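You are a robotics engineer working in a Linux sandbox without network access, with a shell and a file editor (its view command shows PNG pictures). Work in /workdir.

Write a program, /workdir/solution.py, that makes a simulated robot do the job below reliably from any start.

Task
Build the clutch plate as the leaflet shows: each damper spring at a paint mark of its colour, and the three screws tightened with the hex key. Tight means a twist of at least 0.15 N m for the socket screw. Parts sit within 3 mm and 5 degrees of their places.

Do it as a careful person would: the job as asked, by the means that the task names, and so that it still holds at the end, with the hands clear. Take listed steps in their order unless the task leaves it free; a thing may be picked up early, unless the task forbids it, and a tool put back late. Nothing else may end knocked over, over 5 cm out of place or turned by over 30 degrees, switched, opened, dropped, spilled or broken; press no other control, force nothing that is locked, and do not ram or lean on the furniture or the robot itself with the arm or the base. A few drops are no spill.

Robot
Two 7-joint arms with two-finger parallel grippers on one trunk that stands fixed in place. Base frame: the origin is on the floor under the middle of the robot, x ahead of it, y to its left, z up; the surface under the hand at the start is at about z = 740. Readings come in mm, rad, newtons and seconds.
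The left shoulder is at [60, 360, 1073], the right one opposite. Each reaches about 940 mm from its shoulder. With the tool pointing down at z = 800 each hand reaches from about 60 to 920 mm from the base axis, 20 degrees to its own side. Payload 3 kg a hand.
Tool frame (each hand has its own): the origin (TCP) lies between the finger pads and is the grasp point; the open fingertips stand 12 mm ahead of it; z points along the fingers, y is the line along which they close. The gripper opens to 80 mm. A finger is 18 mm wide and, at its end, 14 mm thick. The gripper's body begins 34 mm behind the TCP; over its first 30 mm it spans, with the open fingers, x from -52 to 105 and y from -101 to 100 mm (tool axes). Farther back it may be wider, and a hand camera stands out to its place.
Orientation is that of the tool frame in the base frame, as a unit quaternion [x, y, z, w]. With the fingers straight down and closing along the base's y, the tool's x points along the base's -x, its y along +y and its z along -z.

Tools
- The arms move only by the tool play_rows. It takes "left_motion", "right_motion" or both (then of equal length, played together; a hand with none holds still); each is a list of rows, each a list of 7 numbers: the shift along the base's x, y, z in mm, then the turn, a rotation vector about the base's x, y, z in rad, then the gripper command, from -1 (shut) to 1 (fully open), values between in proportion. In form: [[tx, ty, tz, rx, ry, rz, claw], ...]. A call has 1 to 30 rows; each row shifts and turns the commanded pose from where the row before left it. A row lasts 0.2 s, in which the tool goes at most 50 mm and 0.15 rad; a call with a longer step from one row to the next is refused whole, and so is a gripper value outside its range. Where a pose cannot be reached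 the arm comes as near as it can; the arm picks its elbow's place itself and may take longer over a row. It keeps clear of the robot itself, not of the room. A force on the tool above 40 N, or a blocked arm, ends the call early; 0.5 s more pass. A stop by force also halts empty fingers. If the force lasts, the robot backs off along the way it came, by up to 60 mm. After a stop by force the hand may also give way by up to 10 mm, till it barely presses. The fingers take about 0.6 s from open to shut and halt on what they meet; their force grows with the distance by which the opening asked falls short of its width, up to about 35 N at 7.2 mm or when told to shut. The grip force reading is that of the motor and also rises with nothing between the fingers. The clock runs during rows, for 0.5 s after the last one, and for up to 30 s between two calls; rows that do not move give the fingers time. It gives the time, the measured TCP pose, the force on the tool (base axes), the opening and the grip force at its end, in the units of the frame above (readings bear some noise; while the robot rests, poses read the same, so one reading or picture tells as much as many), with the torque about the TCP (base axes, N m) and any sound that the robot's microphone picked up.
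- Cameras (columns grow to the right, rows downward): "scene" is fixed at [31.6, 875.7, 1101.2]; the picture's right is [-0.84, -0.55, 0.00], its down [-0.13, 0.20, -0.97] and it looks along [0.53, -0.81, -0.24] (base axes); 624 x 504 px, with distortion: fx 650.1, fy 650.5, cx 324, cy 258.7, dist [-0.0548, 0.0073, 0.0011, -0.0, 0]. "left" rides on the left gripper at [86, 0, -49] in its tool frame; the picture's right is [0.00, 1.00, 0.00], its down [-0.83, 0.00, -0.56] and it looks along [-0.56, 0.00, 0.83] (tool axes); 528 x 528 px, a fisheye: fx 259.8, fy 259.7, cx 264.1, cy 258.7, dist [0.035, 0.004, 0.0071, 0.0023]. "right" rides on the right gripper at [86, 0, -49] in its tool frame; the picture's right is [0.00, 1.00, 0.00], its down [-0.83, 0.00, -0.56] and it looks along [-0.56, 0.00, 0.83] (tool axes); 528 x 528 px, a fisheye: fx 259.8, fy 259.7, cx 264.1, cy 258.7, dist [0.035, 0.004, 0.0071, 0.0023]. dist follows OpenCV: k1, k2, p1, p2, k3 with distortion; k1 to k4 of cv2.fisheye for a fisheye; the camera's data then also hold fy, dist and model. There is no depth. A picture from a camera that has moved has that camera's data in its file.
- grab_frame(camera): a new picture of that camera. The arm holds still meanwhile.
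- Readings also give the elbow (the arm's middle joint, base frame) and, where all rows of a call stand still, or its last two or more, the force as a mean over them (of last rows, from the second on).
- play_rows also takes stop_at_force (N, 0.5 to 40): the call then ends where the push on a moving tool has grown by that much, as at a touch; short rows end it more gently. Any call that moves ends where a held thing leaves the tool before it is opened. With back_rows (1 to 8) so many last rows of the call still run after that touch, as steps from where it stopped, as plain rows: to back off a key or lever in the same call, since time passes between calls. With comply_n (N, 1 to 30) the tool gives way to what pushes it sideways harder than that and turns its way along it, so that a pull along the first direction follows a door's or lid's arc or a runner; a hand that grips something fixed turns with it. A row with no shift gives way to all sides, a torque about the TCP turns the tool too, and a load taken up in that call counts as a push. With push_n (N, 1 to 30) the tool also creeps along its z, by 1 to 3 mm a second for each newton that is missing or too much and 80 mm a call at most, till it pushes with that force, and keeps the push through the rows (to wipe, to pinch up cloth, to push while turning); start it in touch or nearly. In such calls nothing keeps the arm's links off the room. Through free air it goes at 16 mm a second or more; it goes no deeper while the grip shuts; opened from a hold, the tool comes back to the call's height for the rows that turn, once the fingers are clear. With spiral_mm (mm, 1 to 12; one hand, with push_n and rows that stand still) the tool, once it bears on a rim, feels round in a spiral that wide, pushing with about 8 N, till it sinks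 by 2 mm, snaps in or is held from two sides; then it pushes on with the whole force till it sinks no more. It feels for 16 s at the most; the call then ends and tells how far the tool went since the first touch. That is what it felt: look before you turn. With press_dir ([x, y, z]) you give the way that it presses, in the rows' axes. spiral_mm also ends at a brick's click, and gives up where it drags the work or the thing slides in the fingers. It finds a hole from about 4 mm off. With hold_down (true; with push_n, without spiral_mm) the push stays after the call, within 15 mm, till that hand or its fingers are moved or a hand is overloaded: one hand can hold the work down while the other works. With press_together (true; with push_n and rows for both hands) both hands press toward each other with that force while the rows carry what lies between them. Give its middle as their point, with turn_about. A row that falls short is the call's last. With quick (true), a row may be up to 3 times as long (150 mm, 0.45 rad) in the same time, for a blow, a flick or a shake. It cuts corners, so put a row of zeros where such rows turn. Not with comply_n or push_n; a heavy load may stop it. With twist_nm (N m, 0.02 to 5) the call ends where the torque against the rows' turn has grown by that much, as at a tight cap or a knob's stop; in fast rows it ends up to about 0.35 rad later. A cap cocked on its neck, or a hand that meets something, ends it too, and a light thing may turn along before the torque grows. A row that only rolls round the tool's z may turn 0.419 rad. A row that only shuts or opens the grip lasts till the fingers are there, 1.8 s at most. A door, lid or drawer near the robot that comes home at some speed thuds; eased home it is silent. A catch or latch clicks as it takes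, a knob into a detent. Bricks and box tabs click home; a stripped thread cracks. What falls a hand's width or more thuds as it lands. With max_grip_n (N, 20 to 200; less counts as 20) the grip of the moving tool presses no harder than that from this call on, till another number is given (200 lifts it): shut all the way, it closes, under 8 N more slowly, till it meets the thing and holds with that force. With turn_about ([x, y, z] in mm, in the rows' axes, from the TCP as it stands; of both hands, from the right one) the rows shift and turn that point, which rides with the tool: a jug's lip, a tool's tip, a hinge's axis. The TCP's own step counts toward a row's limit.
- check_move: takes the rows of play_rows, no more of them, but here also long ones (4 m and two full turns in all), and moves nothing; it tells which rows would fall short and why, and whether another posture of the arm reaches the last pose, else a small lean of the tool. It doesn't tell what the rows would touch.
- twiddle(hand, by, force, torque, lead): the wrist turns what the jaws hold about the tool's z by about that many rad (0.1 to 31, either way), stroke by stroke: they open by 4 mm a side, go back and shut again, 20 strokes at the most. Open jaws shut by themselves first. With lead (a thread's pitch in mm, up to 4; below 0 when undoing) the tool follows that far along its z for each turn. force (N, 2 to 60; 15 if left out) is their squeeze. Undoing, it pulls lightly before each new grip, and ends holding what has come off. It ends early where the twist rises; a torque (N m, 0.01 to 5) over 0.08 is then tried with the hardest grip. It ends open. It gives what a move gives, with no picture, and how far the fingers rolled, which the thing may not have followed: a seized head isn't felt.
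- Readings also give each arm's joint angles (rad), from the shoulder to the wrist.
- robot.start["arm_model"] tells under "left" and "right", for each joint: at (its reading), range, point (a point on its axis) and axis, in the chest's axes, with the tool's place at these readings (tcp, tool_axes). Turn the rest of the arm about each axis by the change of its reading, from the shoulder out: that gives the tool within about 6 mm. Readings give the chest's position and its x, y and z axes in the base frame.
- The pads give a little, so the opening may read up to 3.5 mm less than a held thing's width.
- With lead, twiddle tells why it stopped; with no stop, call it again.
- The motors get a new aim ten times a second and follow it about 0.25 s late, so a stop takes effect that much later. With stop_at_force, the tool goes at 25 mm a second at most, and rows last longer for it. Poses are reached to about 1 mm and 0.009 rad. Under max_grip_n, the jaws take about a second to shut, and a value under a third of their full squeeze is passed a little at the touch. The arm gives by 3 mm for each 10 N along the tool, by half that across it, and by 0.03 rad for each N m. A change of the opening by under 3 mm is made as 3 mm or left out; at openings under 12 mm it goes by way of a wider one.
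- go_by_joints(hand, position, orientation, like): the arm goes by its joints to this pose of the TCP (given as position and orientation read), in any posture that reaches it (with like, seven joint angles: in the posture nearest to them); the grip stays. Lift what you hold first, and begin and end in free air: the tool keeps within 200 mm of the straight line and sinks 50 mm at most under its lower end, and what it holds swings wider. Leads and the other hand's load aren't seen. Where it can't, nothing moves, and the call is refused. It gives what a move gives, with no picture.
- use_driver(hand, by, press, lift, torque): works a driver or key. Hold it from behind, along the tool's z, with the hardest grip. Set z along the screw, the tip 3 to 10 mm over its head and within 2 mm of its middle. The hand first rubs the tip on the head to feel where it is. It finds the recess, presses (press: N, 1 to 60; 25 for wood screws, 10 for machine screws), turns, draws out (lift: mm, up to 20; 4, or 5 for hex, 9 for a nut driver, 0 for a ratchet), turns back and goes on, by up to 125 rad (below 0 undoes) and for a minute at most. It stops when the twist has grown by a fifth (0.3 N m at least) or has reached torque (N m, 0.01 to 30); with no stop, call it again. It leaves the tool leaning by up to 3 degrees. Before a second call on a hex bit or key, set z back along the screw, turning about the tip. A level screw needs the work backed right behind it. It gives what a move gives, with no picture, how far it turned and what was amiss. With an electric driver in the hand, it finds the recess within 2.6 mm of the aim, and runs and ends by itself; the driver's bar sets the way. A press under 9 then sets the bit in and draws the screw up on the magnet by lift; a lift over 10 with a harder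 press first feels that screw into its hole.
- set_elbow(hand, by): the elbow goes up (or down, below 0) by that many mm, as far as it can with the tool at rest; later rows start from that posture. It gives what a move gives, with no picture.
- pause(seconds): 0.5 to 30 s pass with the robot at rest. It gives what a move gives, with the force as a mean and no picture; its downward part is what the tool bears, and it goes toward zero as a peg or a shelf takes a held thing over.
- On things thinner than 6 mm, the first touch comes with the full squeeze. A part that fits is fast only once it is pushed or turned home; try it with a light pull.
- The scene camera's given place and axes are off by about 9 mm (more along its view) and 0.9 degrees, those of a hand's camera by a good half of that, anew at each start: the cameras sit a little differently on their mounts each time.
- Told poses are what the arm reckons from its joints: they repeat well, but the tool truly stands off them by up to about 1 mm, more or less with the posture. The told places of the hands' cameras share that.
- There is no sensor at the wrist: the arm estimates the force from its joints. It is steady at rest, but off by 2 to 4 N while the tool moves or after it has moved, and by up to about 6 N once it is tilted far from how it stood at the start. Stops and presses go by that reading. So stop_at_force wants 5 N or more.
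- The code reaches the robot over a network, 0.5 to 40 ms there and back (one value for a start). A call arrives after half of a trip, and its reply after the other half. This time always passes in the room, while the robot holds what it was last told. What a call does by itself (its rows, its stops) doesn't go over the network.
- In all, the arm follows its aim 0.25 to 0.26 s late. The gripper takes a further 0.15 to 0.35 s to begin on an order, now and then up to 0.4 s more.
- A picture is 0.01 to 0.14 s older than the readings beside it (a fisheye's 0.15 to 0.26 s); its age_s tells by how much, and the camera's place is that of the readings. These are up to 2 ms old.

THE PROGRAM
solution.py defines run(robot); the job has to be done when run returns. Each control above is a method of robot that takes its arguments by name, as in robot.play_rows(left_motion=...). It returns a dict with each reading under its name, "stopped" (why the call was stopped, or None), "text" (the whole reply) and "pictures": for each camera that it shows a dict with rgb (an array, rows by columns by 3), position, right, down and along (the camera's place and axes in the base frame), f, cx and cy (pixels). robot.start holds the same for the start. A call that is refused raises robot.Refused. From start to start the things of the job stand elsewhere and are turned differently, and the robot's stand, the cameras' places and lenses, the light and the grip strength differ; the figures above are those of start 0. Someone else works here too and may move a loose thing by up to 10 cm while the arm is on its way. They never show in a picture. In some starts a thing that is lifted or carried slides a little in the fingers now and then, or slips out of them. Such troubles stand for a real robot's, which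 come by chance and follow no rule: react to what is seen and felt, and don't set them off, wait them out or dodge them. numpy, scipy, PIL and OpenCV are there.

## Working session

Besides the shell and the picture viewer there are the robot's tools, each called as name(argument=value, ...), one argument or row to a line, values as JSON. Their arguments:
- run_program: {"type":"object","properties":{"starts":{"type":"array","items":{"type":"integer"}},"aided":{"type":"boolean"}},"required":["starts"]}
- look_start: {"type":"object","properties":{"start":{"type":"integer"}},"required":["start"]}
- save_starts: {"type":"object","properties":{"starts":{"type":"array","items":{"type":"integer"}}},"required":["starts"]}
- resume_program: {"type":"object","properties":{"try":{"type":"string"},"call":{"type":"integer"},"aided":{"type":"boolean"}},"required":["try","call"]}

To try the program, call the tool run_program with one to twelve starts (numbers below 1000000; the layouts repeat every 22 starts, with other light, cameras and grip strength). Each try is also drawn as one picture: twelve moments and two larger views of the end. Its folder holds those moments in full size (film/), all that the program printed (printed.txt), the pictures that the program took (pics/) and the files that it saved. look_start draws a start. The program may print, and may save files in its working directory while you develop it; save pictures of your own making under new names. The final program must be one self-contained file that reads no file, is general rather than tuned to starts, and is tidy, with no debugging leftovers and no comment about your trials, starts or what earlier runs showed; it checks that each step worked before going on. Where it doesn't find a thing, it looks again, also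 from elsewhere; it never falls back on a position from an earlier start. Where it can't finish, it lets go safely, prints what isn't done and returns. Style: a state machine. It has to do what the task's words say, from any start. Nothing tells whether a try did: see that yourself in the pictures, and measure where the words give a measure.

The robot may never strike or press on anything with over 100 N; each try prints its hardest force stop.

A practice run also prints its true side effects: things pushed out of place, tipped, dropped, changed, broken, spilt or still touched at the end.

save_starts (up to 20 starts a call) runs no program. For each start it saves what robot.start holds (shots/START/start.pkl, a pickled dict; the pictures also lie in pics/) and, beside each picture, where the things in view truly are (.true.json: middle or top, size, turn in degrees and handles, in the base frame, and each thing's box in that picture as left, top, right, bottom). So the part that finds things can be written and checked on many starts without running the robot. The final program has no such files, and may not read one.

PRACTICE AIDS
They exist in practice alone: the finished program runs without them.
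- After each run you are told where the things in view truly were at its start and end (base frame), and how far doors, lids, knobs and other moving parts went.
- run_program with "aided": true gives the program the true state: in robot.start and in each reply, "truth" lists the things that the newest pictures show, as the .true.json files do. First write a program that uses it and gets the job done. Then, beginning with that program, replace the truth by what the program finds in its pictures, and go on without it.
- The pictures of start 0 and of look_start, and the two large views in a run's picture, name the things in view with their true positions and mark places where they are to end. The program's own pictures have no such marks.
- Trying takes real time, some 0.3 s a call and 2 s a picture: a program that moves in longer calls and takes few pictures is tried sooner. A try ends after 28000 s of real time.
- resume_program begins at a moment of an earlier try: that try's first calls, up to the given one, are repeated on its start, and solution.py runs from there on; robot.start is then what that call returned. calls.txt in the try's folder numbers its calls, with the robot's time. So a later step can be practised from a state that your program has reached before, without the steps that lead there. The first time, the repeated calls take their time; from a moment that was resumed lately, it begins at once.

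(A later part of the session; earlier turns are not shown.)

```bash
cd /workdir; ls; wc -l src/*.py dev/z_debug.py; cat dev/mk.sh; cat dev/hook_key.txt; cat src/a_head.py
```

```text
dev
pics
runs
shots
solution.py
src
start0
v
  120 src/a_head.py
  199 src/b_vision.py
  197 src/c_shapes.py
  110 src/d_parts.py
  125 src/e_room.py
  265 src/f_arm.py
  584 src/h_job.py
  108 dev/z_debug.py
 1708 total
#!/bin/bash
# mk.sh [extra python]
cd /workdir; cat src/[a-z]_*.py dev/z_debug.py > solution.py; echo "$1" >> solution.py; python3 -c "import solution"
def HOOK(job, state):
    if state.__name__ == 'next_step' and len(job.todo) == 15:
        k = int(round(job.room.disc[0, 3] / 50)) % 3
        job.todo = [job.todo[10], job.todo[11 + k], job.todo[14]]
    if state.__name__ == 'find' and job.todo[0].kind is SCREW and not job.setbacks:
        job.room.loose = [Part(SCREW, p) for p in job.room.holes()[:3]]
    return state
PATIENCE = 6
"""Builds the clutch plate: washer, hub, springs, washer, preload ring, cover and three screws.

Lengths are in mm and angles in rad. A pose is a 4 x 4 matrix in the base frame. Places on the
assembly board are given from the middle of the clutch disc's top face."""

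from collections import namedtuple
from contextlib import suppress
from functools import lru_cache
from itertools import takewhile

import cv2
import numpy as np
from numpy.lib.stride_tricks import sliding_window_view
from scipy import ndimage
from scipy.optimize import least_squares
from scipy.spatial.transform import Rotation

X, Y, Z = np.eye(3)


class Trouble(Exception):
    """A step did not work."""


class Missed(Trouble):
    """A thing was not seen or cannot be reached; nothing has been touched."""


# ---------------------------------------------------------------- geometry

def frame(position=(0, 0, 0), turn=(0, 0, 0)):
    """Pose from a position and a rotation vector."""
    pose = np.eye(4)
    pose[:3, :3] = cv2.Rodrigues(np.array(turn, float))[0]
    pose[:3, 3] = position
    return pose


def inverse(pose):
    return np.linalg.inv(pose)


def carry(pose, points):
    return np.asarray(points) @ pose[:3, :3].T + pose[:3, 3]


def place_of(pose):
    return pose[..., :3, 3]


def rotation_of(pose):
    return Rotation.from_matrix(pose[:3, :3]).as_rotvec()


def shifted(pose, shift):
    return frame(shift) @ pose


def raised(pose, level):
    return shifted(pose, max(0, level - pose[2, 3]) * Z)


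def spun(pose, angle, point):
    """The pose turned about the upright through a point."""
    return frame(point, angle * Z) @ frame(-point) @ pose


def attitude(yaw, rise):
    """Pose whose x axis has this heading and rises by this angle."""
    return frame(turn=yaw * Z) @ frame(turn=-rise * Y)


def slant_of(tool):
    """How far the fingers are from pointing straight down."""
    return np.arccos(np.clip(-tool[..., 2, 2], -1, 1))


def hand_pose(position, yaw=0.0, pitch=0.0, roll=0.0):
    """Tool pose with the fingers down; at yaw 0 the camera is on the robot's side."""
    return frame(position, yaw * Z) @ frame(turn=pitch * Y) @ frame(turn=roll * X) @ frame(turn=np.pi * Y)


def dot(a, b):
    return (a * b).sum(-1)


def length(vector):
    return np.linalg.norm(vector, axis=-1)


def unit(vector):
    return vector / (length(vector)[..., None] + 1e-12)


def heading(angle):
    angle = np.asarray(angle, float)
    return np.stack([np.cos(angle), np.sin(angle), 0 * angle], -1)


def bearing(vector):
    return np.arctan2(vector[1], vector[0])


def wrapped(angle, period=2 * np.pi):
    return (angle + period / 2) % period - period / 2


def round_the_clock(count):
    return np.arange(count) * 2 * np.pi / count


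def apart(a, b):
    """Level distance between two poses."""
    return length((place_of(a) - place_of(b))[..., :2])


def turn_between(a, b):
    return np.arccos(np.clip(((a * b)[..., :3, :3].sum((-1, -2)) - 1) / 2, -1, 1))
```

```bash
cd /workdir; cat src/e_room.py
```

```text
# ---------------------------------------------------------------- room to move

BOARD = ((-174, -392), (152, 392))
TABLE_EDGE, WALL = -221, -615
PEGS = [(-74, y) for y in (-190, -265, -340)]
CUPS = [(-142, y) for y in (-180, -228, -276)]
FIXTURES = [((0, 0), DISC_RADIUS, DISC_LEVEL), ((0, 0), 15, 824), (KEY_STAND, 11, 785),
            *[(117.5 * way[:2], 22.5, FACING_LEVEL) for way in heading(round_the_clock(48))],
            *[(POST_RADIUS * heading(angle)[:2], 7, 791.8) for angle in THIRDS],
            *[(peg, 24, 760.3) for peg in PEGS], *[(peg, 17, 767) for peg in PEGS], *[(cup, 10, 765) for cup in CUPS]]


@lru_cache(maxsize=None)
def hand_points(opening):
    """Points that fill the hand, from boxes in the tool frame: (x from, to, y from, to, z from, to, spacing)."""
    gap = opening / 2
    boxes = [(-half, half, *sorted([side * gap, side * (gap + thick)]), *span, 3)
             for side in (-1, 1) for half, thick, span in ((9, 14, (-8, 12)), (11, 28, (-34, -8)))]
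    boxes += [(-23, 23, -103, 103, -60, -33, 9), (-29, 29, -103, 103, -98, -60, 9), (-33, 33, -105, 105, -150, -98, 11),
              (-54, -28, -27, 27, -92, -50, 9), (28, 80, -9, 9, -108, -68, 9), (76, 116, -16, 16, -92, -52, 9),
              (-46, 46, -46, 46, -260, -105, 13)]
    clouds = []
    for x0, x1, y0, y1, z0, z1, spacing in boxes:
        ticks = [np.linspace(a, b, int((b - a) / step) + 2) for a, b, step in
                 ((x0, x1, spacing), (y0, y1, spacing), (z0, z1, 2 * spacing))]
        clouds.append(np.stack(np.meshgrid(*ticks), -1).reshape(-1, 3))
    return np.vstack(clouds)


def hand_with(load, opening):
    """The hand and its load as points in the tool frame."""
    points = hand_points(round(opening))
    return np.vstack([points, carry(load.pose, load.kind.shape.hull)]) if load else points


class Room:
    """The heights of all that stands on the table, on a grid of 1 mm round the disc."""

    CORNER, SIZE = np.array([-450, -800]), (1000, 1600)

    def __init__(self, disc):
        self.disc = disc
        self.built, self.loose = [Part(KEY, disc @ KEY_IN_STAND)], []

    def at(self, place, level):
        """A place on the board in the base frame."""
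        return np.r_[carry(self.disc, np.r_[place, 0])[:2], level]

    def holes(self):
        """The poses of a screw that stands in a cup or, not yet turned, in a post."""
        places = [self.at(cup, 763.3) for cup in CUPS] + [self.at(POST_RADIUS * heading(a)[:2], 800.3) for a in THIRDS]
        return [frame(place) @ UPRIGHT for place in places]

    def others(self, pose):
        """The loose parts but for the one at this pose."""
        return [part for part in self.loose if apart(part.pose, pose) > 9]

    def cells(self, points):
        cells = carry(inverse(self.disc), points)[..., :2] - self.CORNER
        return np.clip(cells.round().astype(int), 0, np.array(self.SIZE) - 1)

    def heights(self, margin=0, parts=()):
        """The map with the fixtures, the built and the given parts, all widened by the margin."""
        heights = np.full(self.SIZE, TABLE_LEVEL, np.float32)
        (x0, y0), (x1, y1) = np.array(BOARD) + [[-margin], [margin]] - self.CORNER
        heights[x0:x1, y0:y1] = BOARD_LEVEL
        xs, ys = (np.arange(size) + corner for size, corner in zip(self.SIZE, self.CORNER))
        heights[:, np.abs(ys + 40) < 290 + margin] += np.clip(3 * (xs - 165 + margin), 0, 265)[:, None]
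        heights[:, ys < WALL + 10 + margin] = 3000
        blocks = [circle(radius, self.at(place, top))[:, :3] for place, radius, top in FIXTURES]
        blocks += [carry(part.pose, block) for part in (*self.built, *parts) for block in part.kind.shape.blocks]
        for block in sorted(blocks, key=lambda block: block[:, 2].max()):
            outline = cv2.convexHull(self.cells(block)[:, ::-1].astype(np.int32))
            cv2.fillConvexPoly(heights, outline, block[:, 2].max())
            cv2.polylines(heights, [outline], True, block[:, 2].max(), max(1, 2 * margin))
        return heights

    def maps(self, parts=(), margins=(8, 4, 2, 1)):
        """Maps with ever smaller margins, each with a cost for the crowding."""
        return [(self.heights(margin, parts), 4 / margin ** 1.5) for margin in margins]

    def under(self, heights, points):
        cells = self.cells(points)
        return heights[cells[..., 0], cells[..., 1]]

    def headroom(self, heights, points):
        return (points[..., 2] - self.under(heights, points)).min(-1)

    def ground(self, point):
        """The point at the level on which things lie around it."""
        return np.r_[point[:2], np.median(self.under(self.heights(), point + 100 * heading(round_the_clock(24))))]

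    def settled(self, part, eye):
        """The part moved along the line of sight to where it rests on what lies under it."""
        heights, pose = self.heights(), part.pose
        for _ in range(2):
            level = np.percentile(self.under(heights, carry(pose, part.kind.shape.hull)), 70)
            pose = along_sight(pose, eye, level + part.kind.rest)
        return Part(part.kind, pose)

    def surfaces(self, part):
        """The levels on which the lowest point of a part may lie."""
        radius = length(part.kind.shape.hull[:, :2]).max() + 6
        around = np.vstack([place_of(part.pose) + r * heading(round_the_clock(24)) for r in (0, radius / 2, radius)])
        levels, counts = np.unique(self.under(self.heights(), around), return_counts=True)
        return levels[counts > 2]

    def seated(self, part):
        """The part moved onto the surface that it all but touches, if there is one."""
        gaps = self.surfaces(part) - carry(part.pose, part.kind.shape.hull)[:, 2].min()
        gap = min(gaps, key=abs, default=np.inf)
        return Part(part.kind, shifted(part.pose, gap * Z)) if abs(gap) < 2.5 else part

    def way_out(self, part):
        """The shift that draws a part out from under the disc's rim."""
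        points = carry(inverse(self.disc) @ part.pose, part.kind.shape.hull)
        depth = DISC_RADIUS + 5 - length(points[points[:, 2] < -9, :2]).min(initial=np.inf)
        return max(depth, 0) * unit((place_of(part.pose) - place_of(self.disc)) * (1, 1, 0))


def along_sight(pose, eye, level):
    sight = place_of(pose) - eye
    return shifted(pose, sight * (level - pose[2, 3]) / sight[2])
```

```bash
cd /workdir; cat src/f_arm.py
```

```text
# ---------------------------------------------------------------- an arm

PARKS = {'left': (400, 470, 1250), 'right': (400, -360, 1370)}
Choice = namedtuple('Choice', 'cost pose hold part', defaults=[None] * 3)
NO_CHOICE = Choice(np.inf)


def cost_of(choice):
    return choice.cost


class Arm:
    """One arm with its gripper and its camera."""

    def __init__(self, robot, side):
        self.robot, self.side, self.room = robot, side, None
        model, start = robot.start['arm_model'][side], robot.start
        chest = np.array(start['chest axes']).T
        self.pivots = start['chest position'] + np.array(model['point']) @ chest.T
        self.axes = unit(np.array(model['axis']) @ chest.T)
        self.limits, self.zero = np.array(model['range']), np.array(model['at'])
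        self.home = frame(start['chest position'] + chest @ model['tcp'],
                          Rotation.from_matrix(chest @ np.array(model['tool_axes']).T).as_rotvec())
        self.mirror = np.array([model['axis'][0][2], 1] * 4)[:7].round()
        self.note(start)
        self.goal, self.opening = self.pose, 80
        self.mount, self.gain = inverse(self.pose) @ told_pose(start['pictures'][side]), 1.0
        self.disc = None  # the disc as this arm sees it
        self.load = None  # the part in the jaws, with its pose in the tool frame
        self.failures = []  # poses that were tried in vain

    def note(self, reply):
        self.stopped = reply.get('stopped')
        turn = Rotation.from_quat(reply[self.side + '_orientation']).as_rotvec()
        self.pose = frame(reply[self.side + '_position'], turn)
        self.joints = np.array(reply[self.side + '_joint angles'])
        self.width, self.twist = reply[self.side + '_width'], reply[self.side + '_moment'][2]

    # ---- kinematics

    def reach(self, joints):
        """The tool's pose at these joint angles."""
        pose = np.eye(4)
        for pivot, axis, angle in zip(self.pivots, self.axes, joints - self.zero):
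            pose = pose @ frame(pivot, axis * angle) @ frame(-pivot)
        return pose @ self.home

    def postures(self, pose):
        """Joint angles that give the pose, over the range of the last joint, and how strained each is."""
        x, y, z, p = pose[:3].T
        q7 = np.linspace(*self.limits[6], 230) * self.mirror[6]
        u = np.outer(np.sin(q7), y) - np.outer(np.cos(q7), x)
        v = p - 207 * z - 88 * u - self.pivots[0]
        with np.errstate(invalid='ignore'):
            q4 = 0.467 + np.arccos((dot(v, v) - 326.6 ** 2 - 392.8 ** 2) / (2 * 326.6 * 392.8))
            c4, s4 = np.cos(q4), np.sin(q4)
            along = 384 + 316 * c4 + 82.5 * s4
            q6 = np.arctan2(dot(v, u), v @ z) - np.arccos(along / np.hypot(dot(v, u), v @ z))
        a5 = np.outer(np.cos(q6), z) + np.sin(q6)[:, None] * u
        e5 = (v - along[:, None] * a5) / (82.5 * c4 - 82.5 - 316 * s4)[:, None]
        a4, a6 = np.cross(a5, e5), np.cross(u, z)
        a3 = c4[:, None] * a5 - s4[:, None] * e5
        lean = np.where(dot(np.cross(Z, a3), a4) < 0, -1, 1)
        q1 = np.arctan2(lean * a3[:, 1], lean * a3[:, 0])
        q2 = lean * np.arccos(np.clip(a3[:, 2], -1, 1))
        a2 = heading(q1 + np.pi / 2)
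        q3 = np.arctan2(dot(np.cross(a2, a4), a3), dot(a2, a4))
        q5 = np.arctan2(dot(np.cross(a4, a6), a5), dot(a4, a6))
        joints = np.c_[q1, q2, q3, q4, q5, q6, q7] * self.mirror
        slack = np.minimum(np.minimum(joints - self.limits[:, 0], self.limits[:, 1] - joints).min(1), q4 - 0.65)
        elbow = self.pivots[0] + 316 * a3 + 82.5 * np.cross(a4, a3)
        gap = elbow[:, 1] - self.room.at((0, WALL), 0)[1]
        strain = q3 ** 2 + q5 ** 2 + 0.03 / np.maximum(slack, 0.01) + (np.maximum(200 - gap, 0) / 40) ** 2
        wrist = v + self.pivots[0]
        clear = (gap > 150) & (wrist[:, 2] > np.where(length(wrist - self.room.at(KEY_STAND, 860)) < 130, 940, 880))
        usable = (slack > 0.04) & clear & (np.abs(q3) < 1.6) & (np.abs(q5) < 1.6)
        return joints, np.where(usable, strain, np.inf)

    def points(self):
        return hand_with(self.load, max(self.opening, self.width))

    def choose(self, options, points, maps, limit=np.inf):
        """The cheapest pose that the arm reaches and where these points of the hand have room.

        An option may hold a whole stack of poses."""
        stacks = [np.reshape(option.pose, (-1, 4, 4)) for option in options]
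        owners, poses = np.repeat(np.arange(len(options)), list(map(len, stacks))), np.vstack(stacks)
        costs = np.hstack([option.cost + 4 * slant_of(stack) for option, stack in zip(options, stacks)])
        costs += sum(4 * ((apart(poses, other) < 4) & (turn_between(poses, other) < 0.2)) for other in self.failures)
        hopeful = np.flatnonzero((costs < limit) & (slant_of(poses) < 1.32))
        samples = points[::37] @ poses[hopeful, :3, :3].transpose(0, 2, 1) + place_of(poses[hopeful])[:, None]
        best = NO_CHOICE
        for index in sorted(hopeful[self.room.headroom(maps[-1][0], samples) > 0.2], key=costs.__getitem__):
            pose, cost = poses[index], costs[index]
            if cost >= limit:
                break
            cloud = carry(pose, points)
            cost += next((crowding for heights, crowding in maps if self.room.headroom(heights, cloud) > 0.2), np.inf)
            if cost < limit:
                cost += max(self.postures(shifted(pose, lift * Z))[1].min() for lift in (0, 45))
            if cost < limit:
                best, limit = options[owners[index]]._replace(cost=cost, pose=pose), cost
        return best

    def stroke(self, pose, heights):
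        """The widest clockwise turn about the upright through the tool: the pose that it begins in, and its angle."""
        poses, joints = [spun(pose, -angle, place_of(pose)) for angle in round_the_clock(36)], np.full((36, 7), np.nan)
        for index, turned_pose in enumerate(poses):
            postures, strains = self.postures(turned_pose)
            strain = max(strains.min(), self.postures(shifted(turned_pose, 45 * Z))[1].min())
            if strain < 2.5 and self.room.headroom(heights, carry(turned_pose, hand_points(24))) > 0.2:
                joints[index] = postures[strains.argmin()]
        links = (np.abs(np.roll(joints, -1, 0) - joints).max(1) < 0.4) & (np.abs(joints[:, 6]) < 2.6)
        runs = [np.argmin(np.r_[np.roll(links, -index), False]) for index in range(36)]
        return poses[np.argmax(runs)], max(runs) * np.pi / 18

    # ---- motion

    def play(self, rows, **options):
        for first in range(0, len(rows), 30):
            motion = [[*map(float, row), self.opening / 40 - 1] for row in rows[first:first + 30]]
            self.note(self.robot.play_rows(**{self.side + '_motion': motion}, **options))
            if self.stopped:
                self.goal = self.pose
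                return False
        return True

    def follow(self, poses, **options):
        """Move through the poses, a row each. Tells whether the move ran to its end."""
        rows = [np.r_[place_of(after) - place_of(before), rotation_of(after @ inverse(before))]
                for before, after in zip([self.goal, *poses], poses)]
        self.goal = poses[-1]
        done = self.play(rows, **options)
        if 'push_n' in options:
            self.goal = shifted(self.goal, (self.pose[2, 3] - self.goal[2, 3]) * Z)
        return done

    def slide(self, pose, step=30.0, **options):
        """Move in a straight line."""
        shift, turn = place_of(pose) - place_of(self.goal), rotation_of(pose @ inverse(self.goal))
        count = int(np.ceil(max(length(shift) / step, length(turn) / 0.14, 1)))
        return self.follow([frame(place_of(self.goal) + share * shift, share * turn) @ frame(-place_of(self.goal)) @ self.goal
                            for share in np.arange(1, count + 1) / count], **options)

    def turn(self, angle, point, lead=0.0, step=0.14, **options):
        """Turn clockwise about the upright through a point, sinking by the lead for each full turn."""
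        count = int(np.ceil(abs(angle) / step))
        return self.follow([shifted(spun(self.goal, -part, point), -lead * part / (2 * np.pi) * Z)
                            for part in angle * np.arange(1, count + 1) / count], **options)

    def glide(self, pose, step=30.0):
        """Move in a straight line through free air."""
        if not self.slide(pose, step) or length(place_of(self.pose) - place_of(pose)) > 5:
            raise Trouble(f'the {self.side} arm did not get to its place')

    def feel(self, pose, force=7.0, step=3.0):
        """Move gently till the hand meets something. Returns the way that was left to go."""
        self.slide(pose, step, stop_at_force=force)
        return length(place_of(self.pose) - place_of(pose))

    def lift(self, height, step=15.0):
        self.glide(shifted(self.goal, height * Z), step)

    def wait(self, seconds):
        self.note(self.robot.pause(seconds=seconds))

    def grip(self, opening):
        if opening != self.opening:
            self.opening = opening
            self.play([np.zeros(6)])

    def travel(self, pose):
        """Go to a pose, as low as the things on the way allow. A load is carried gently."""
        if apart(pose, self.goal) < 2 and turn_between(pose, self.goal) < 0.05:
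            return self.glide(pose, 20)
        if abs(self.joints[2]) > 1.7:
            self.untwist()
        start, end, first, last = self.route(pose)
        self.failures.append(pose)
        if start[2, 3] > self.goal[2, 3] + 1:
            self.glide(start, 20)
        if (self.load and max(slant_of(start), slant_of(end)) < 0.6) or not self.swing(end, last):
            self.trace(end, first, last)
            if np.abs(self.joints - last).max() > 0.6:
                self.swing(end, last)
        if end[2, 3] > pose[2, 3]:
            self.glide(pose, 20)
        self.failures.pop()

    def untwist(self):
        """Bring a twisted upper arm back to its usual posture, high up where the hand has room to swing."""
        pose = hand_pose((520, PARKS[self.side][1] / 2, 1150))
        postures, strains = self.postures(pose)
        self.slide(raised(self.goal, 1050))
        self.slide(shifted(self.goal, place_of(pose) - place_of(self.goal)))
        self.swing(pose, postures[strains.argmin()])

    def route(self, pose):
        """The lowest free way to a pose: its two ends, and the joint angles there."""
        heights, points = self.room.heights(18, self.room.loose), self.points()
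        start, first, end, last = self.goal, self.joints, None, None
        for level in range(780, 1200, 20):
            (starts, early), (ends, late) = (self.postures(raised(each, level)) for each in (self.goal, pose))
            if level > self.goal[2, 3] and early.min() < np.inf:
                start, first = raised(self.goal, level), starts[np.nanargmin(early + length(starts - self.joints) ** 2)]
            if late.min() < np.inf:
                end, last = raised(pose, level), ends[late.argmin()]
            if end is not None and all(self.room.headroom(heights, carry(self.reach(joints), points)) > 14
                                       for joints in np.linspace(first, last, 16)):
                return start, end, first, last
        self.failures.append(pose)
        raise Missed(f'the {self.side} arm has no free way')

    def swing(self, pose, joints):
        """Go to a pose by the joints. Tells whether the robot found a way."""
        turn = Rotation.from_matrix(pose[:3, :3]).as_quat()
        try:
            self.note(self.robot.go_by_joints(hand=self.side, position=place_of(pose).tolist(),
                                              orientation=turn.tolist(), like=joints.tolist()))
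        except self.robot.Refused:
            return False
        self.goal = self.pose if self.stopped else pose
        if self.stopped:
            raise Trouble(f'the {self.side} arm was stopped on its way')
        return True

    def trace(self, pose, first, last):
        """Go to a pose in short rows, along the way that the tool takes between two postures."""
        errors = [inverse(self.reach(joints)) @ end for joints, end in ((first, self.goal), (last, pose))]
        errors = [np.r_[place_of(error), 100 * rotation_of(error)] for error in errors]
        poses = np.array([moved(self.reach(joints), error)
                          for joints, error in zip(np.linspace(first, last, 300), np.linspace(*errors, 300))])
        steps = np.maximum(length(np.diff(place_of(poses), axis=0)) / 24, turn_between(poses[1:], poses[:-1]) / 0.12)
        if not self.follow([*poses[1:][np.diff(np.cumsum(steps) // 1, prepend=0) > 0], pose]):
            raise Trouble(f'the {self.side} arm was stopped on its way')
        if length(place_of(self.pose) - place_of(pose)) > 5 and not self.swing(pose, last):
            raise Trouble(f'the {self.side} arm did not get to its place')

    def park(self):
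        self.travel(hand_pose(PARKS[self.side]))

    # ---- sight

    def look(self):
        self.wait(0.5)
        picture = self.robot.grab_frame(camera=self.side)['pictures'][self.side]
        return View(picture, self.pose @ self.mount, self.gain)

    def look_at(self, point, height, yaw=0.0, insist=0.3, slant=0.2, aside=0.0):
        """Take a picture of a point from a height; slant and aside set the camera off, as shares of the height."""
        options = []
        for turn in wrapped(round_the_clock(12)):
            sight = carry(frame(turn=(yaw + turn) * Z), (slant, aside, -1))
            for pitch, roll, _ in [0 * Z, *0.2 * heading(round_the_clock(8)), *0.4 * heading(round_the_clock(8))]:
                pose = hand_pose(point - height * sight, yaw + turn, pitch, roll) @ frame(-place_of(self.mount))
                askew = np.arccos(min(1, unit(sight) @ (pose @ self.mount)[:3, 2]))
                cost = insist * abs(turn) + 2 * np.hypot(pitch, roll) + 20 * max(0, askew - 0.55)
                options += [Choice(cost + back / 25, shifted(pose, -back * sight)) for back in (0, 50)]
        pose = self.choose(options, self.points(), self.room.maps(self.room.loose, [20])).pose
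        if pose is None:
            raise Missed(f'the {self.side} camera cannot be brought there')
        self.travel(pose)
        return self.look()
```

```bash
cd /workdir; sed -n 1,330p src/h_job.py
```

```text
# ---------------------------------------------------------------- the job

LOOKOUTS = {'left': [(-50, 310), (60, 400), (-120, 420), (-20, 0), (-120, 150), (-70, -200)],
            'right': [(-70, -240), (60, -340), (-120, -380), (-20, 0), (-120, -100), (-70, 200)]}
SEARCH = [0 * X, *0.9 * heading(round_the_clock(6)), *1.7 * heading(round_the_clock(12))]
SIDEWAYS = (0, 1, 1, 0, 0, 0)
SEATED_HEAD = 802.6  # level of a screw's top when it is home
LEFT_FOR_KEY = 1.6  # how far above that the fingers leave it
TWIST = 0.3
PATIENCE = 10  # setbacks that one step may have


def measure(room, part, views):
    """The pose of a part from several views; the first of them gave its rough place."""
    if part.kind is SCREW:
        return measure_screw(room, part, views)
    shape, eye = part.kind.shape, views[0].eye
    pose, share = fit(views, shape, part.pose, shape.play)
    if share < shape.sure:
        turns = [frame(turn=rotation_of(part.pose)) @ lean for lean in (frame(), *shape.leans)]
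        starts = [along_sight(frame(place_of(part.pose)) @ turn, eye, resting(part.kind, 0 * Z, turn, level)[2, 3])
                  for level in room.surfaces(part) for turn in turns]
        rough = sorted((fit(views, shape, start, shape.play, (6, 3)) for start in starts), key=lambda item: -item[1])
        fine = [fit(views, shape, start, shape.play) for start, _ in rough[:4]]
        pose, share = max([(pose, share), *fine], key=lambda item: item[1])
    return confirm(room.seated(Part(part.kind, shape.steadied(pose))), shape, views)


def measure_screw(room, part, views):
    for hole in room.holes():
        if apart(hole, part.pose) < 9:
            pose, share = fit(views, SCREW_HEAD, hole, SIDEWAYS, (3, 2))
            if share > SCREW_HEAD.sure:
                return confirm(Part(SCREW, pose), SCREW_HEAD, views)
    rough = sweep(views, SCREW.shape, place_of(part.pose), room.surfaces(part))
    pose, share = fit(views, SCREW.shape, rough, SCREW.shape.play, (3, 2, 2))
    if share < 0.42:
        raise Missed('what was sighted is no screw')
    return confirm(room.seated(Part(SCREW, SCREW.shape.steadied(pose))), SCREW.shape, views)


def confirm(part, shape, views):
    """The part at its exact place on its level, if the last view still shows it there."""
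    pose = fit(views, shape, part.pose, np.c_[part.pose[:2, :3], np.zeros((2, 3))], (3, 2))[0]
    if fit(views[-1:], shape, pose, [0.3, 0.3, 0.3, 0, 0, 0], (3,))[1] < 0.25:
        raise Missed(f'the {part.kind.name} is not where it was seen')
    return Part(part.kind, pose)


def measure_key(view, pose):
    """The held key's pose, swung about its handle to where the tip shows; as it was if the tip does not show clearly."""
    shape, start = KEY_SHAFT, pose @ UPRIGHT
    shaft, share = fit([view], shape, start, shape.play)
    if share < shape.sure:
        rough = max((fit([view], shape, start @ lean, shape.play, (6, 3)) for lean in shape.leans), key=lambda item: item[1])
        shaft, share = fit([view], shape, rough[0], shape.play)
    return shaft @ inverse(UPRIGHT) if share > shape.sure else pose


def key_on(screw, load, yaw=0.0):
    """The hand's pose with the key upright and its tip on a screw's head."""
    return frame(place_of(screw) + (10 + KEY_LENGTH) * Z, yaw * Z) @ inverse(load.pose)


class Job:
    """The state machine. Each state is a method that returns the next one."""

    def __init__(self, robot):
        self.robot, self.room = robot, None
        self.arms = {side: Arm(robot, side) for side in ('left', 'right')}
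        self.arm, self.parked = None, set()
        self.todo, self.untightened = [], []
        self.step = None  # the step whose seat the part in hand goes to
        self.target, self.views = None, []  # the grasp that is planned, and the views that it rests on
        self.socket, self.stroke, self.misses = None, 0, 0  # where the key turns, and how far at a time
        self.setbacks, self.lost_at = 0, None

    def use(self, side):
        """Work with this arm, the other being out of the way."""
        for other in self.arms.keys() - self.parked - {side}:
            self.arms[other].park()
        self.arm, self.parked = self.arms[side], self.arms.keys() - {side}
        if self.arm.disc is not None:
            self.room.disc = self.arm.disc
        return self.arm

    # ---- getting ready

    def find_disc(self):
        left = self.arms['left']
        views = [View(picture, told_pose(picture)) for picture in map(self.robot.start['pictures'].get, self.arms)]
        for place in ((520, 200, 1080), (680, 150, 1080), None):
            found = [item for view in views for item in spot(view, WINDOWS, (600, 0, DISC_LEVEL), 260, 3)]
            score, pose = max(found, key=lambda item: item[0], default=(0, None))
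            if score > 0.55:
                break
            if place is None:
                raise Trouble('the clutch disc is not in sight')
            left.glide(hand_pose(place))
            views = [left.look()]
        self.room = Room(frame(place_of(pose), wrapped(rotation_of(pose)[2], np.pi / 3) * Z))
        for arm in self.arms.values():
            arm.room = self.room
        return self.calibrate

    def calibrate(self):
        """Learn where each camera truly sits, and read the paint marks."""
        for side in ('left', 'right'):
            if self.arms[side].disc is not None:
                continue
            arm, views, tools = self.use(side), [], []
            for yaw, slant, aside in ((-1.2, 0.2, 0), (0, 0.35, 0.4), (0, 0.35, -0.4), (1.2, 0.2, 0)):
                views.append(arm.look_at(place_of(self.room.disc), 180 + 15 * self.setbacks, yaw, 2, slant, aside))
                tools.append(arm.pose)
            arm.mount, disc = calibrate(views, tools, arm.mount, self.room.disc)
            bare_steel = np.vstack([radius * heading(round_the_clock(60)) for radius in (32, 72)])
            arm.gain = 100 / np.median([view.colours_at(carry(disc, bare_steel)) for view in views], (0, 1))
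            marks = np.median([view.colours_at(carry(disc, MARK_RADIUS * heading(SIXTHS))) for view in views], 0)
            colours = [RED_SPRING if hue(c, RED) > hue(c, YELLOW) else YELLOW_SPRING for c in marks * arm.gain]
            if colours.count(RED_SPRING) != 3:
                raise Trouble('the paint marks cannot be read')
            arm.disc = self.room.disc = disc
            self.room.built = [Part(KEY, disc @ KEY_IN_STAND)]
            self.todo = leaflet(colours)
        return self.next_step

    def next_step(self):
        self.setbacks = 0
        for arm in self.arms.values():
            arm.failures = []
        if self.todo and self.todo[0].kind is KEY:
            self.room.loose += [part for part in self.room.built if part.kind is KEY]
            self.room.built = [part for part in self.room.built if part.kind is not KEY]
        return self.find if self.todo else self.finish

    # ---- planning

    def grasp(self, part):
        """The easiest grasp of a part that also lets the hand do the next thing with it."""
        kind, best = part.kind, NO_CHOICE
        maps = self.room.maps(self.room.others(part.pose))
        groups = [[Choice(hold.cost, part.pose @ kind.alike @ hold.pose, hold, part)] for hold in kind.holds]
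        stood_up = part.pose[2, 0] > 0.99 and part.pose[2, 3] > DISC_LEVEL
        if kind is SCREW and not stood_up:
            groups.append([Choice(hold.cost + 6, part.pose @ hold.pose, hold, part) for hold in pinches(part.pose)])
        for group in groups:
            options = [option._replace(cost=option.cost + self.reluctance(option.pose)) for option in group]
            choice = self.arm.choose(options, hand_points(group[0].hold.opening), maps, min(best.cost, 50))
            if choice is not NO_CHOICE:
                load = Part(kind, inverse(choice.hold.pose), choice.hold)
                cost = choice.cost + self.release(load, best.cost - choice.cost, not stood_up).cost
                best = min(best, choice._replace(cost=cost + (self.effort(load) if kind is KEY else 0)), key=cost_of)
        return best

    def reluctance(self, poses):
        """A cost for turning the hand far, and for a low slant."""
        return 0.1 * turn_between(poses, self.arm.goal) + 100 * (slant_of(poses) > 0.9)

    def open_steps(self, kind):
        """The steps that come next; like parts may go in in any order."""
        return list(takewhile(lambda step: step.kind is kind, self.todo))

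    def release(self, load, limit=np.inf, may_rest=True):
        """The easiest pose from which a load can be let go: on its seat, or a screw also where it can be taken better."""
        kind, best = load.kind, NO_CHOICE
        if load.hold.give < 3:
            options = []
            for step in self.open_steps(kind):
                poses = self.arm.disc @ step.pose @ kind.alike @ inverse(load.pose)
                options += [Choice(extra / 4 + 100 * (slant_of(poses) > 0.45), shifted(poses, (kind.drop + extra) * Z), part=step)
                            for extra in (0, 2, 6)]
            best = self.arm.choose(options, hand_points(round(load.hold.width + 4)), [(self.room.heights(1), 0)], 50)
        if kind is SCREW and may_rest:
            for rests in (stands(), beds(SCREW))[load.hold.give > 3:]:
                if min(cost for cost, _ in rests) < min(best.cost, limit):
                    best = min(best, self.put_down(load, rests), key=cost_of)
        return best

    def put_down(self, load, rests):
        """The easiest pose in which a load can be put down in one of these ways."""
        options = [Choice(cost, shifted(self.arm.disc @ rest, 3 * Z) @ load.kind.alike @ inverse(load.pose))
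                   for cost, rest in rests]
        return self.arm.choose(options, hand_with(load, load.hold.opening), self.room.maps(self.room.loose, (20, 6)))

    def effort(self, load):
        """A cost for the strokes that the key, so held, needs at the screws."""
        heights = self.room.heights(4)
        poses = [key_on(self.arm.disc @ screw, load) for screw in self.untightened]
        return sum(4 / angle if angle > 1.3 else 50 for _, angle in (self.arm.stroke(pose, heights) for pose in poses))

    def take_aim(self, part):
        self.target = self.grasp(part)
        if self.target is NO_CHOICE:
            raise Missed(f'the {part.kind.name} cannot be grasped there')
        return self.target

    # ---- finding and taking a part

    def note_parts(self, view, centre, half):
        """Bring the room's loose parts up to date within a square."""
        room, wanted = self.room, [step.kind for step in self.todo]
        kinds = {kind.name: kind for kind in wanted if kind is wanted[0] or (kind.pat and kind.side == self.arm.side)}
        room.loose = [part for part in room.loose
                      if part.kind.name not in kinds or np.abs(place_of(part.pose) - centre)[:2].max() > half]
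        for kind in kinds.values():
            middle = np.r_[centre[:2], centre[2] + kind.rest]
            sighted = dark_spots(view, middle, half) if kind is SCREW else spot(view, kind.shape, middle, half)
            parts = [room.settled(Part(kind, pose), view.eye) for _, pose in sighted]
            room.loose += [part for part in parts if self.is_new(part)][:wanted.count(kind) + 2 * (kind is SCREW)]

    def is_new(self, part):
        """Whether what was sighted lies on the table and is none of the parts that are built in."""
        x = carry(inverse(self.room.disc), place_of(part.pose))[0]
        known = [other for other in self.room.built if other.kind is part.kind and part.kind is not WASHER]
        return TABLE_EDGE + 4 < x < 175 and all(apart(other.pose, part.pose) > 13 for other in known)

    def survey(self, centre):
        y = carry(inverse(self.room.disc), centre)[1]
        arm = self.use(self.arm.side if abs(y) < 160 else 'left' if y > 0 else 'right')
        self.note_parts(arm.look_at(centre, 300), centre, 210)

    def find(self):
        """Look for the next part, farther and farther afield, till one is found that a hand can take."""
        kind, tried = self.todo[0].kind, []
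        for centre in [self.lost_at, *[self.room.at(place, 0) for place in LOOKOUTS[kind.side]]]:
            if centre is not None:
                with suppress(Missed):
                    self.survey(self.room.ground(centre))
            for side in sorted(self.arms, key=lambda side: side != kind.side):
                parts = [part for part in self.room.loose if part.kind is kind
                         and not any(side == other and apart(pose, part.pose) < 10 for other, pose in tried)]
                if parts:
                    self.use(side)
                for grasp, part in sorted(zip(map(self.grasp, parts), parts), key=self.urgency):
                    tried.append((side, part.pose))
                    with suppress(Missed):
                        return self.inspect(part, grasp)
        raise Trouble(f'no {kind.name} is within reach')

    def urgency(self, candidate):
        """What lies on the disc is taken first, then what is easiest."""
        grasp, part = candidate
        return apart(part.pose, self.room.disc) > DISC_RADIUS, grasp.cost

    def inspect(self, part, grasp):
        """Look at a part from close by and plan its grasp."""
        arm, room, (kind, pose, _) = self.arm, self.room, part
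        yaw = 0 if grasp is NO_CHOICE or kind is SCREW else bearing(-grasp.pose[:3, 0])
        self.views = [arm.look_at(place_of(pose), 150, yaw)]
        self.note_parts(self.views[0], place_of(pose) - kind.rest * Z, 50)
        near = [part for part in room.loose if part.kind is kind and apart(part.pose, pose) < 22]
        if not near:
            raise Missed(f'the {kind.name} is not where it was seen')
        part = min(near, key=lambda part: apart(part.pose, pose))
        if kind is SCREW or grasp is NO_CHOICE or self.setbacks:
            self.views += [arm.look_at(place_of(part.pose), 100, yaw, 0.6, 0.5, aside) for aside in (0.7, -0.7)]
            part = measure(room, part, self.views)
        else:
            part = Part(kind, fit(self.views, kind.shape, part.pose, [4, 4, 0, 0, 0, 10])[0])
        seats = [step for step in self.open_steps(kind) if apart(arm.disc @ step.pose, part.pose) < 3]
        fallen_in = seats and (self.lost_at is not None or kind is SCREW) and kind is not KEY
        self.lost_at = None
        if fallen_in:
            self.step = seats[0]
            return self.run_down if kind is SCREW else self.check
        self.take_aim(part)
        return self.pick

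    def pick(self):
        arm, grasp = self.arm, self.target
        arm.grip(grasp.hold.opening)
        arm.travel(shifted(grasp.pose, 32 * Z))
        grasp = self.take_aim(measure(self.room, grasp.part, [*self.views, arm.look()]))
        self.close_on(grasp)
        way_out = self.room.way_out(grasp.part)
        if way_out.any():
            arm.lift(3)
            arm.glide(shifted(arm.goal, way_out), 8)
        arm.lift(45 if arm.load.kind is KEY else 30)
        self.check_load(arm.look())
        return self.aim_key if arm.load.kind is KEY and self.untightened else self.place

    def close_on(self, grasp):
        arm, (kind, pose, _), hold = self.arm, grasp.part, grasp.hold
        arm.grip(hold.opening)
        if turn_between(grasp.pose, arm.goal) > 0.5:
            arm.travel(shifted(grasp.pose, 32 * Z))
        arm.glide(shifted(grasp.pose, 22 * Z))
        arm.failures.append(grasp.pose)
        if arm.feel(shifted(grasp.pose, -hold.plunge * Z), 9, 5) > 2.5 + hold.plunge:
            raise Trouble(f'the fingers met something on their way to the {kind.name}')
        arm.grip(0)
        if abs(arm.width - hold.width) > hold.give:
            arm.grip(hold.opening)
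            raise Trouble(f'the jaws did not close rightly on the {kind.name}')
        arm.failures.pop()
        held = inverse(arm.pose) @ grasp.pose @ inverse(hold.pose)
        held[1, 3] = inverse(hold.pose)[1, 3]
        if isinstance(kind.shape, Rod):
            held[:3, :3] = hold.pose[:3, :3].T
        arm.load = Part(kind, held, hold)
        self.room.loose = self.room.others(pose)

    def check_load(self, view):
        """See that the part is still in the jaws. Follow a screw or the key if it has turned or slid there."""
        arm, (kind, held, hold) = self.arm, self.arm.load
        if abs(arm.width - hold.width) > hold.give:
            raise Trouble(f'the {kind.name} is no longer rightly in the jaws')
        pose = arm.pose @ held
        if kind is KEY:
            pose = measure_key(view, pose)
        elif kind is SCREW and hold.give < 3:
            slide, swing = np.r_[2 * pose[2, :3], 0, 0, 0], (0, 0, 0.6, 0, 10, 0)
            seen, share = fit([view], SCREW.shape, pose, [slide, swing], (10, 6, 3, 2))
            if share > 0.55 and (turn_between(seen, pose) > 0.12 or abs(seen[2, 3] - pose[2, 3]) > 1.5):
                pose = seen
        arm.load = arm.load._replace(pose=inverse(arm.pose) @ pose)

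    # ---- putting a part in

    def place(self):
        arm, load = self.arm, self.arm.load
        kind, release = load.kind, self.release(load)
        if release is NO_CHOICE:
            raise Trouble(f'the {kind.name} cannot be put in as it is held')
        if release.part is None:
            self.set_down(release.pose)
            return self.find
        self.step = release.part
        arm.travel(shifted(release.pose, kind.entry * Z))
```

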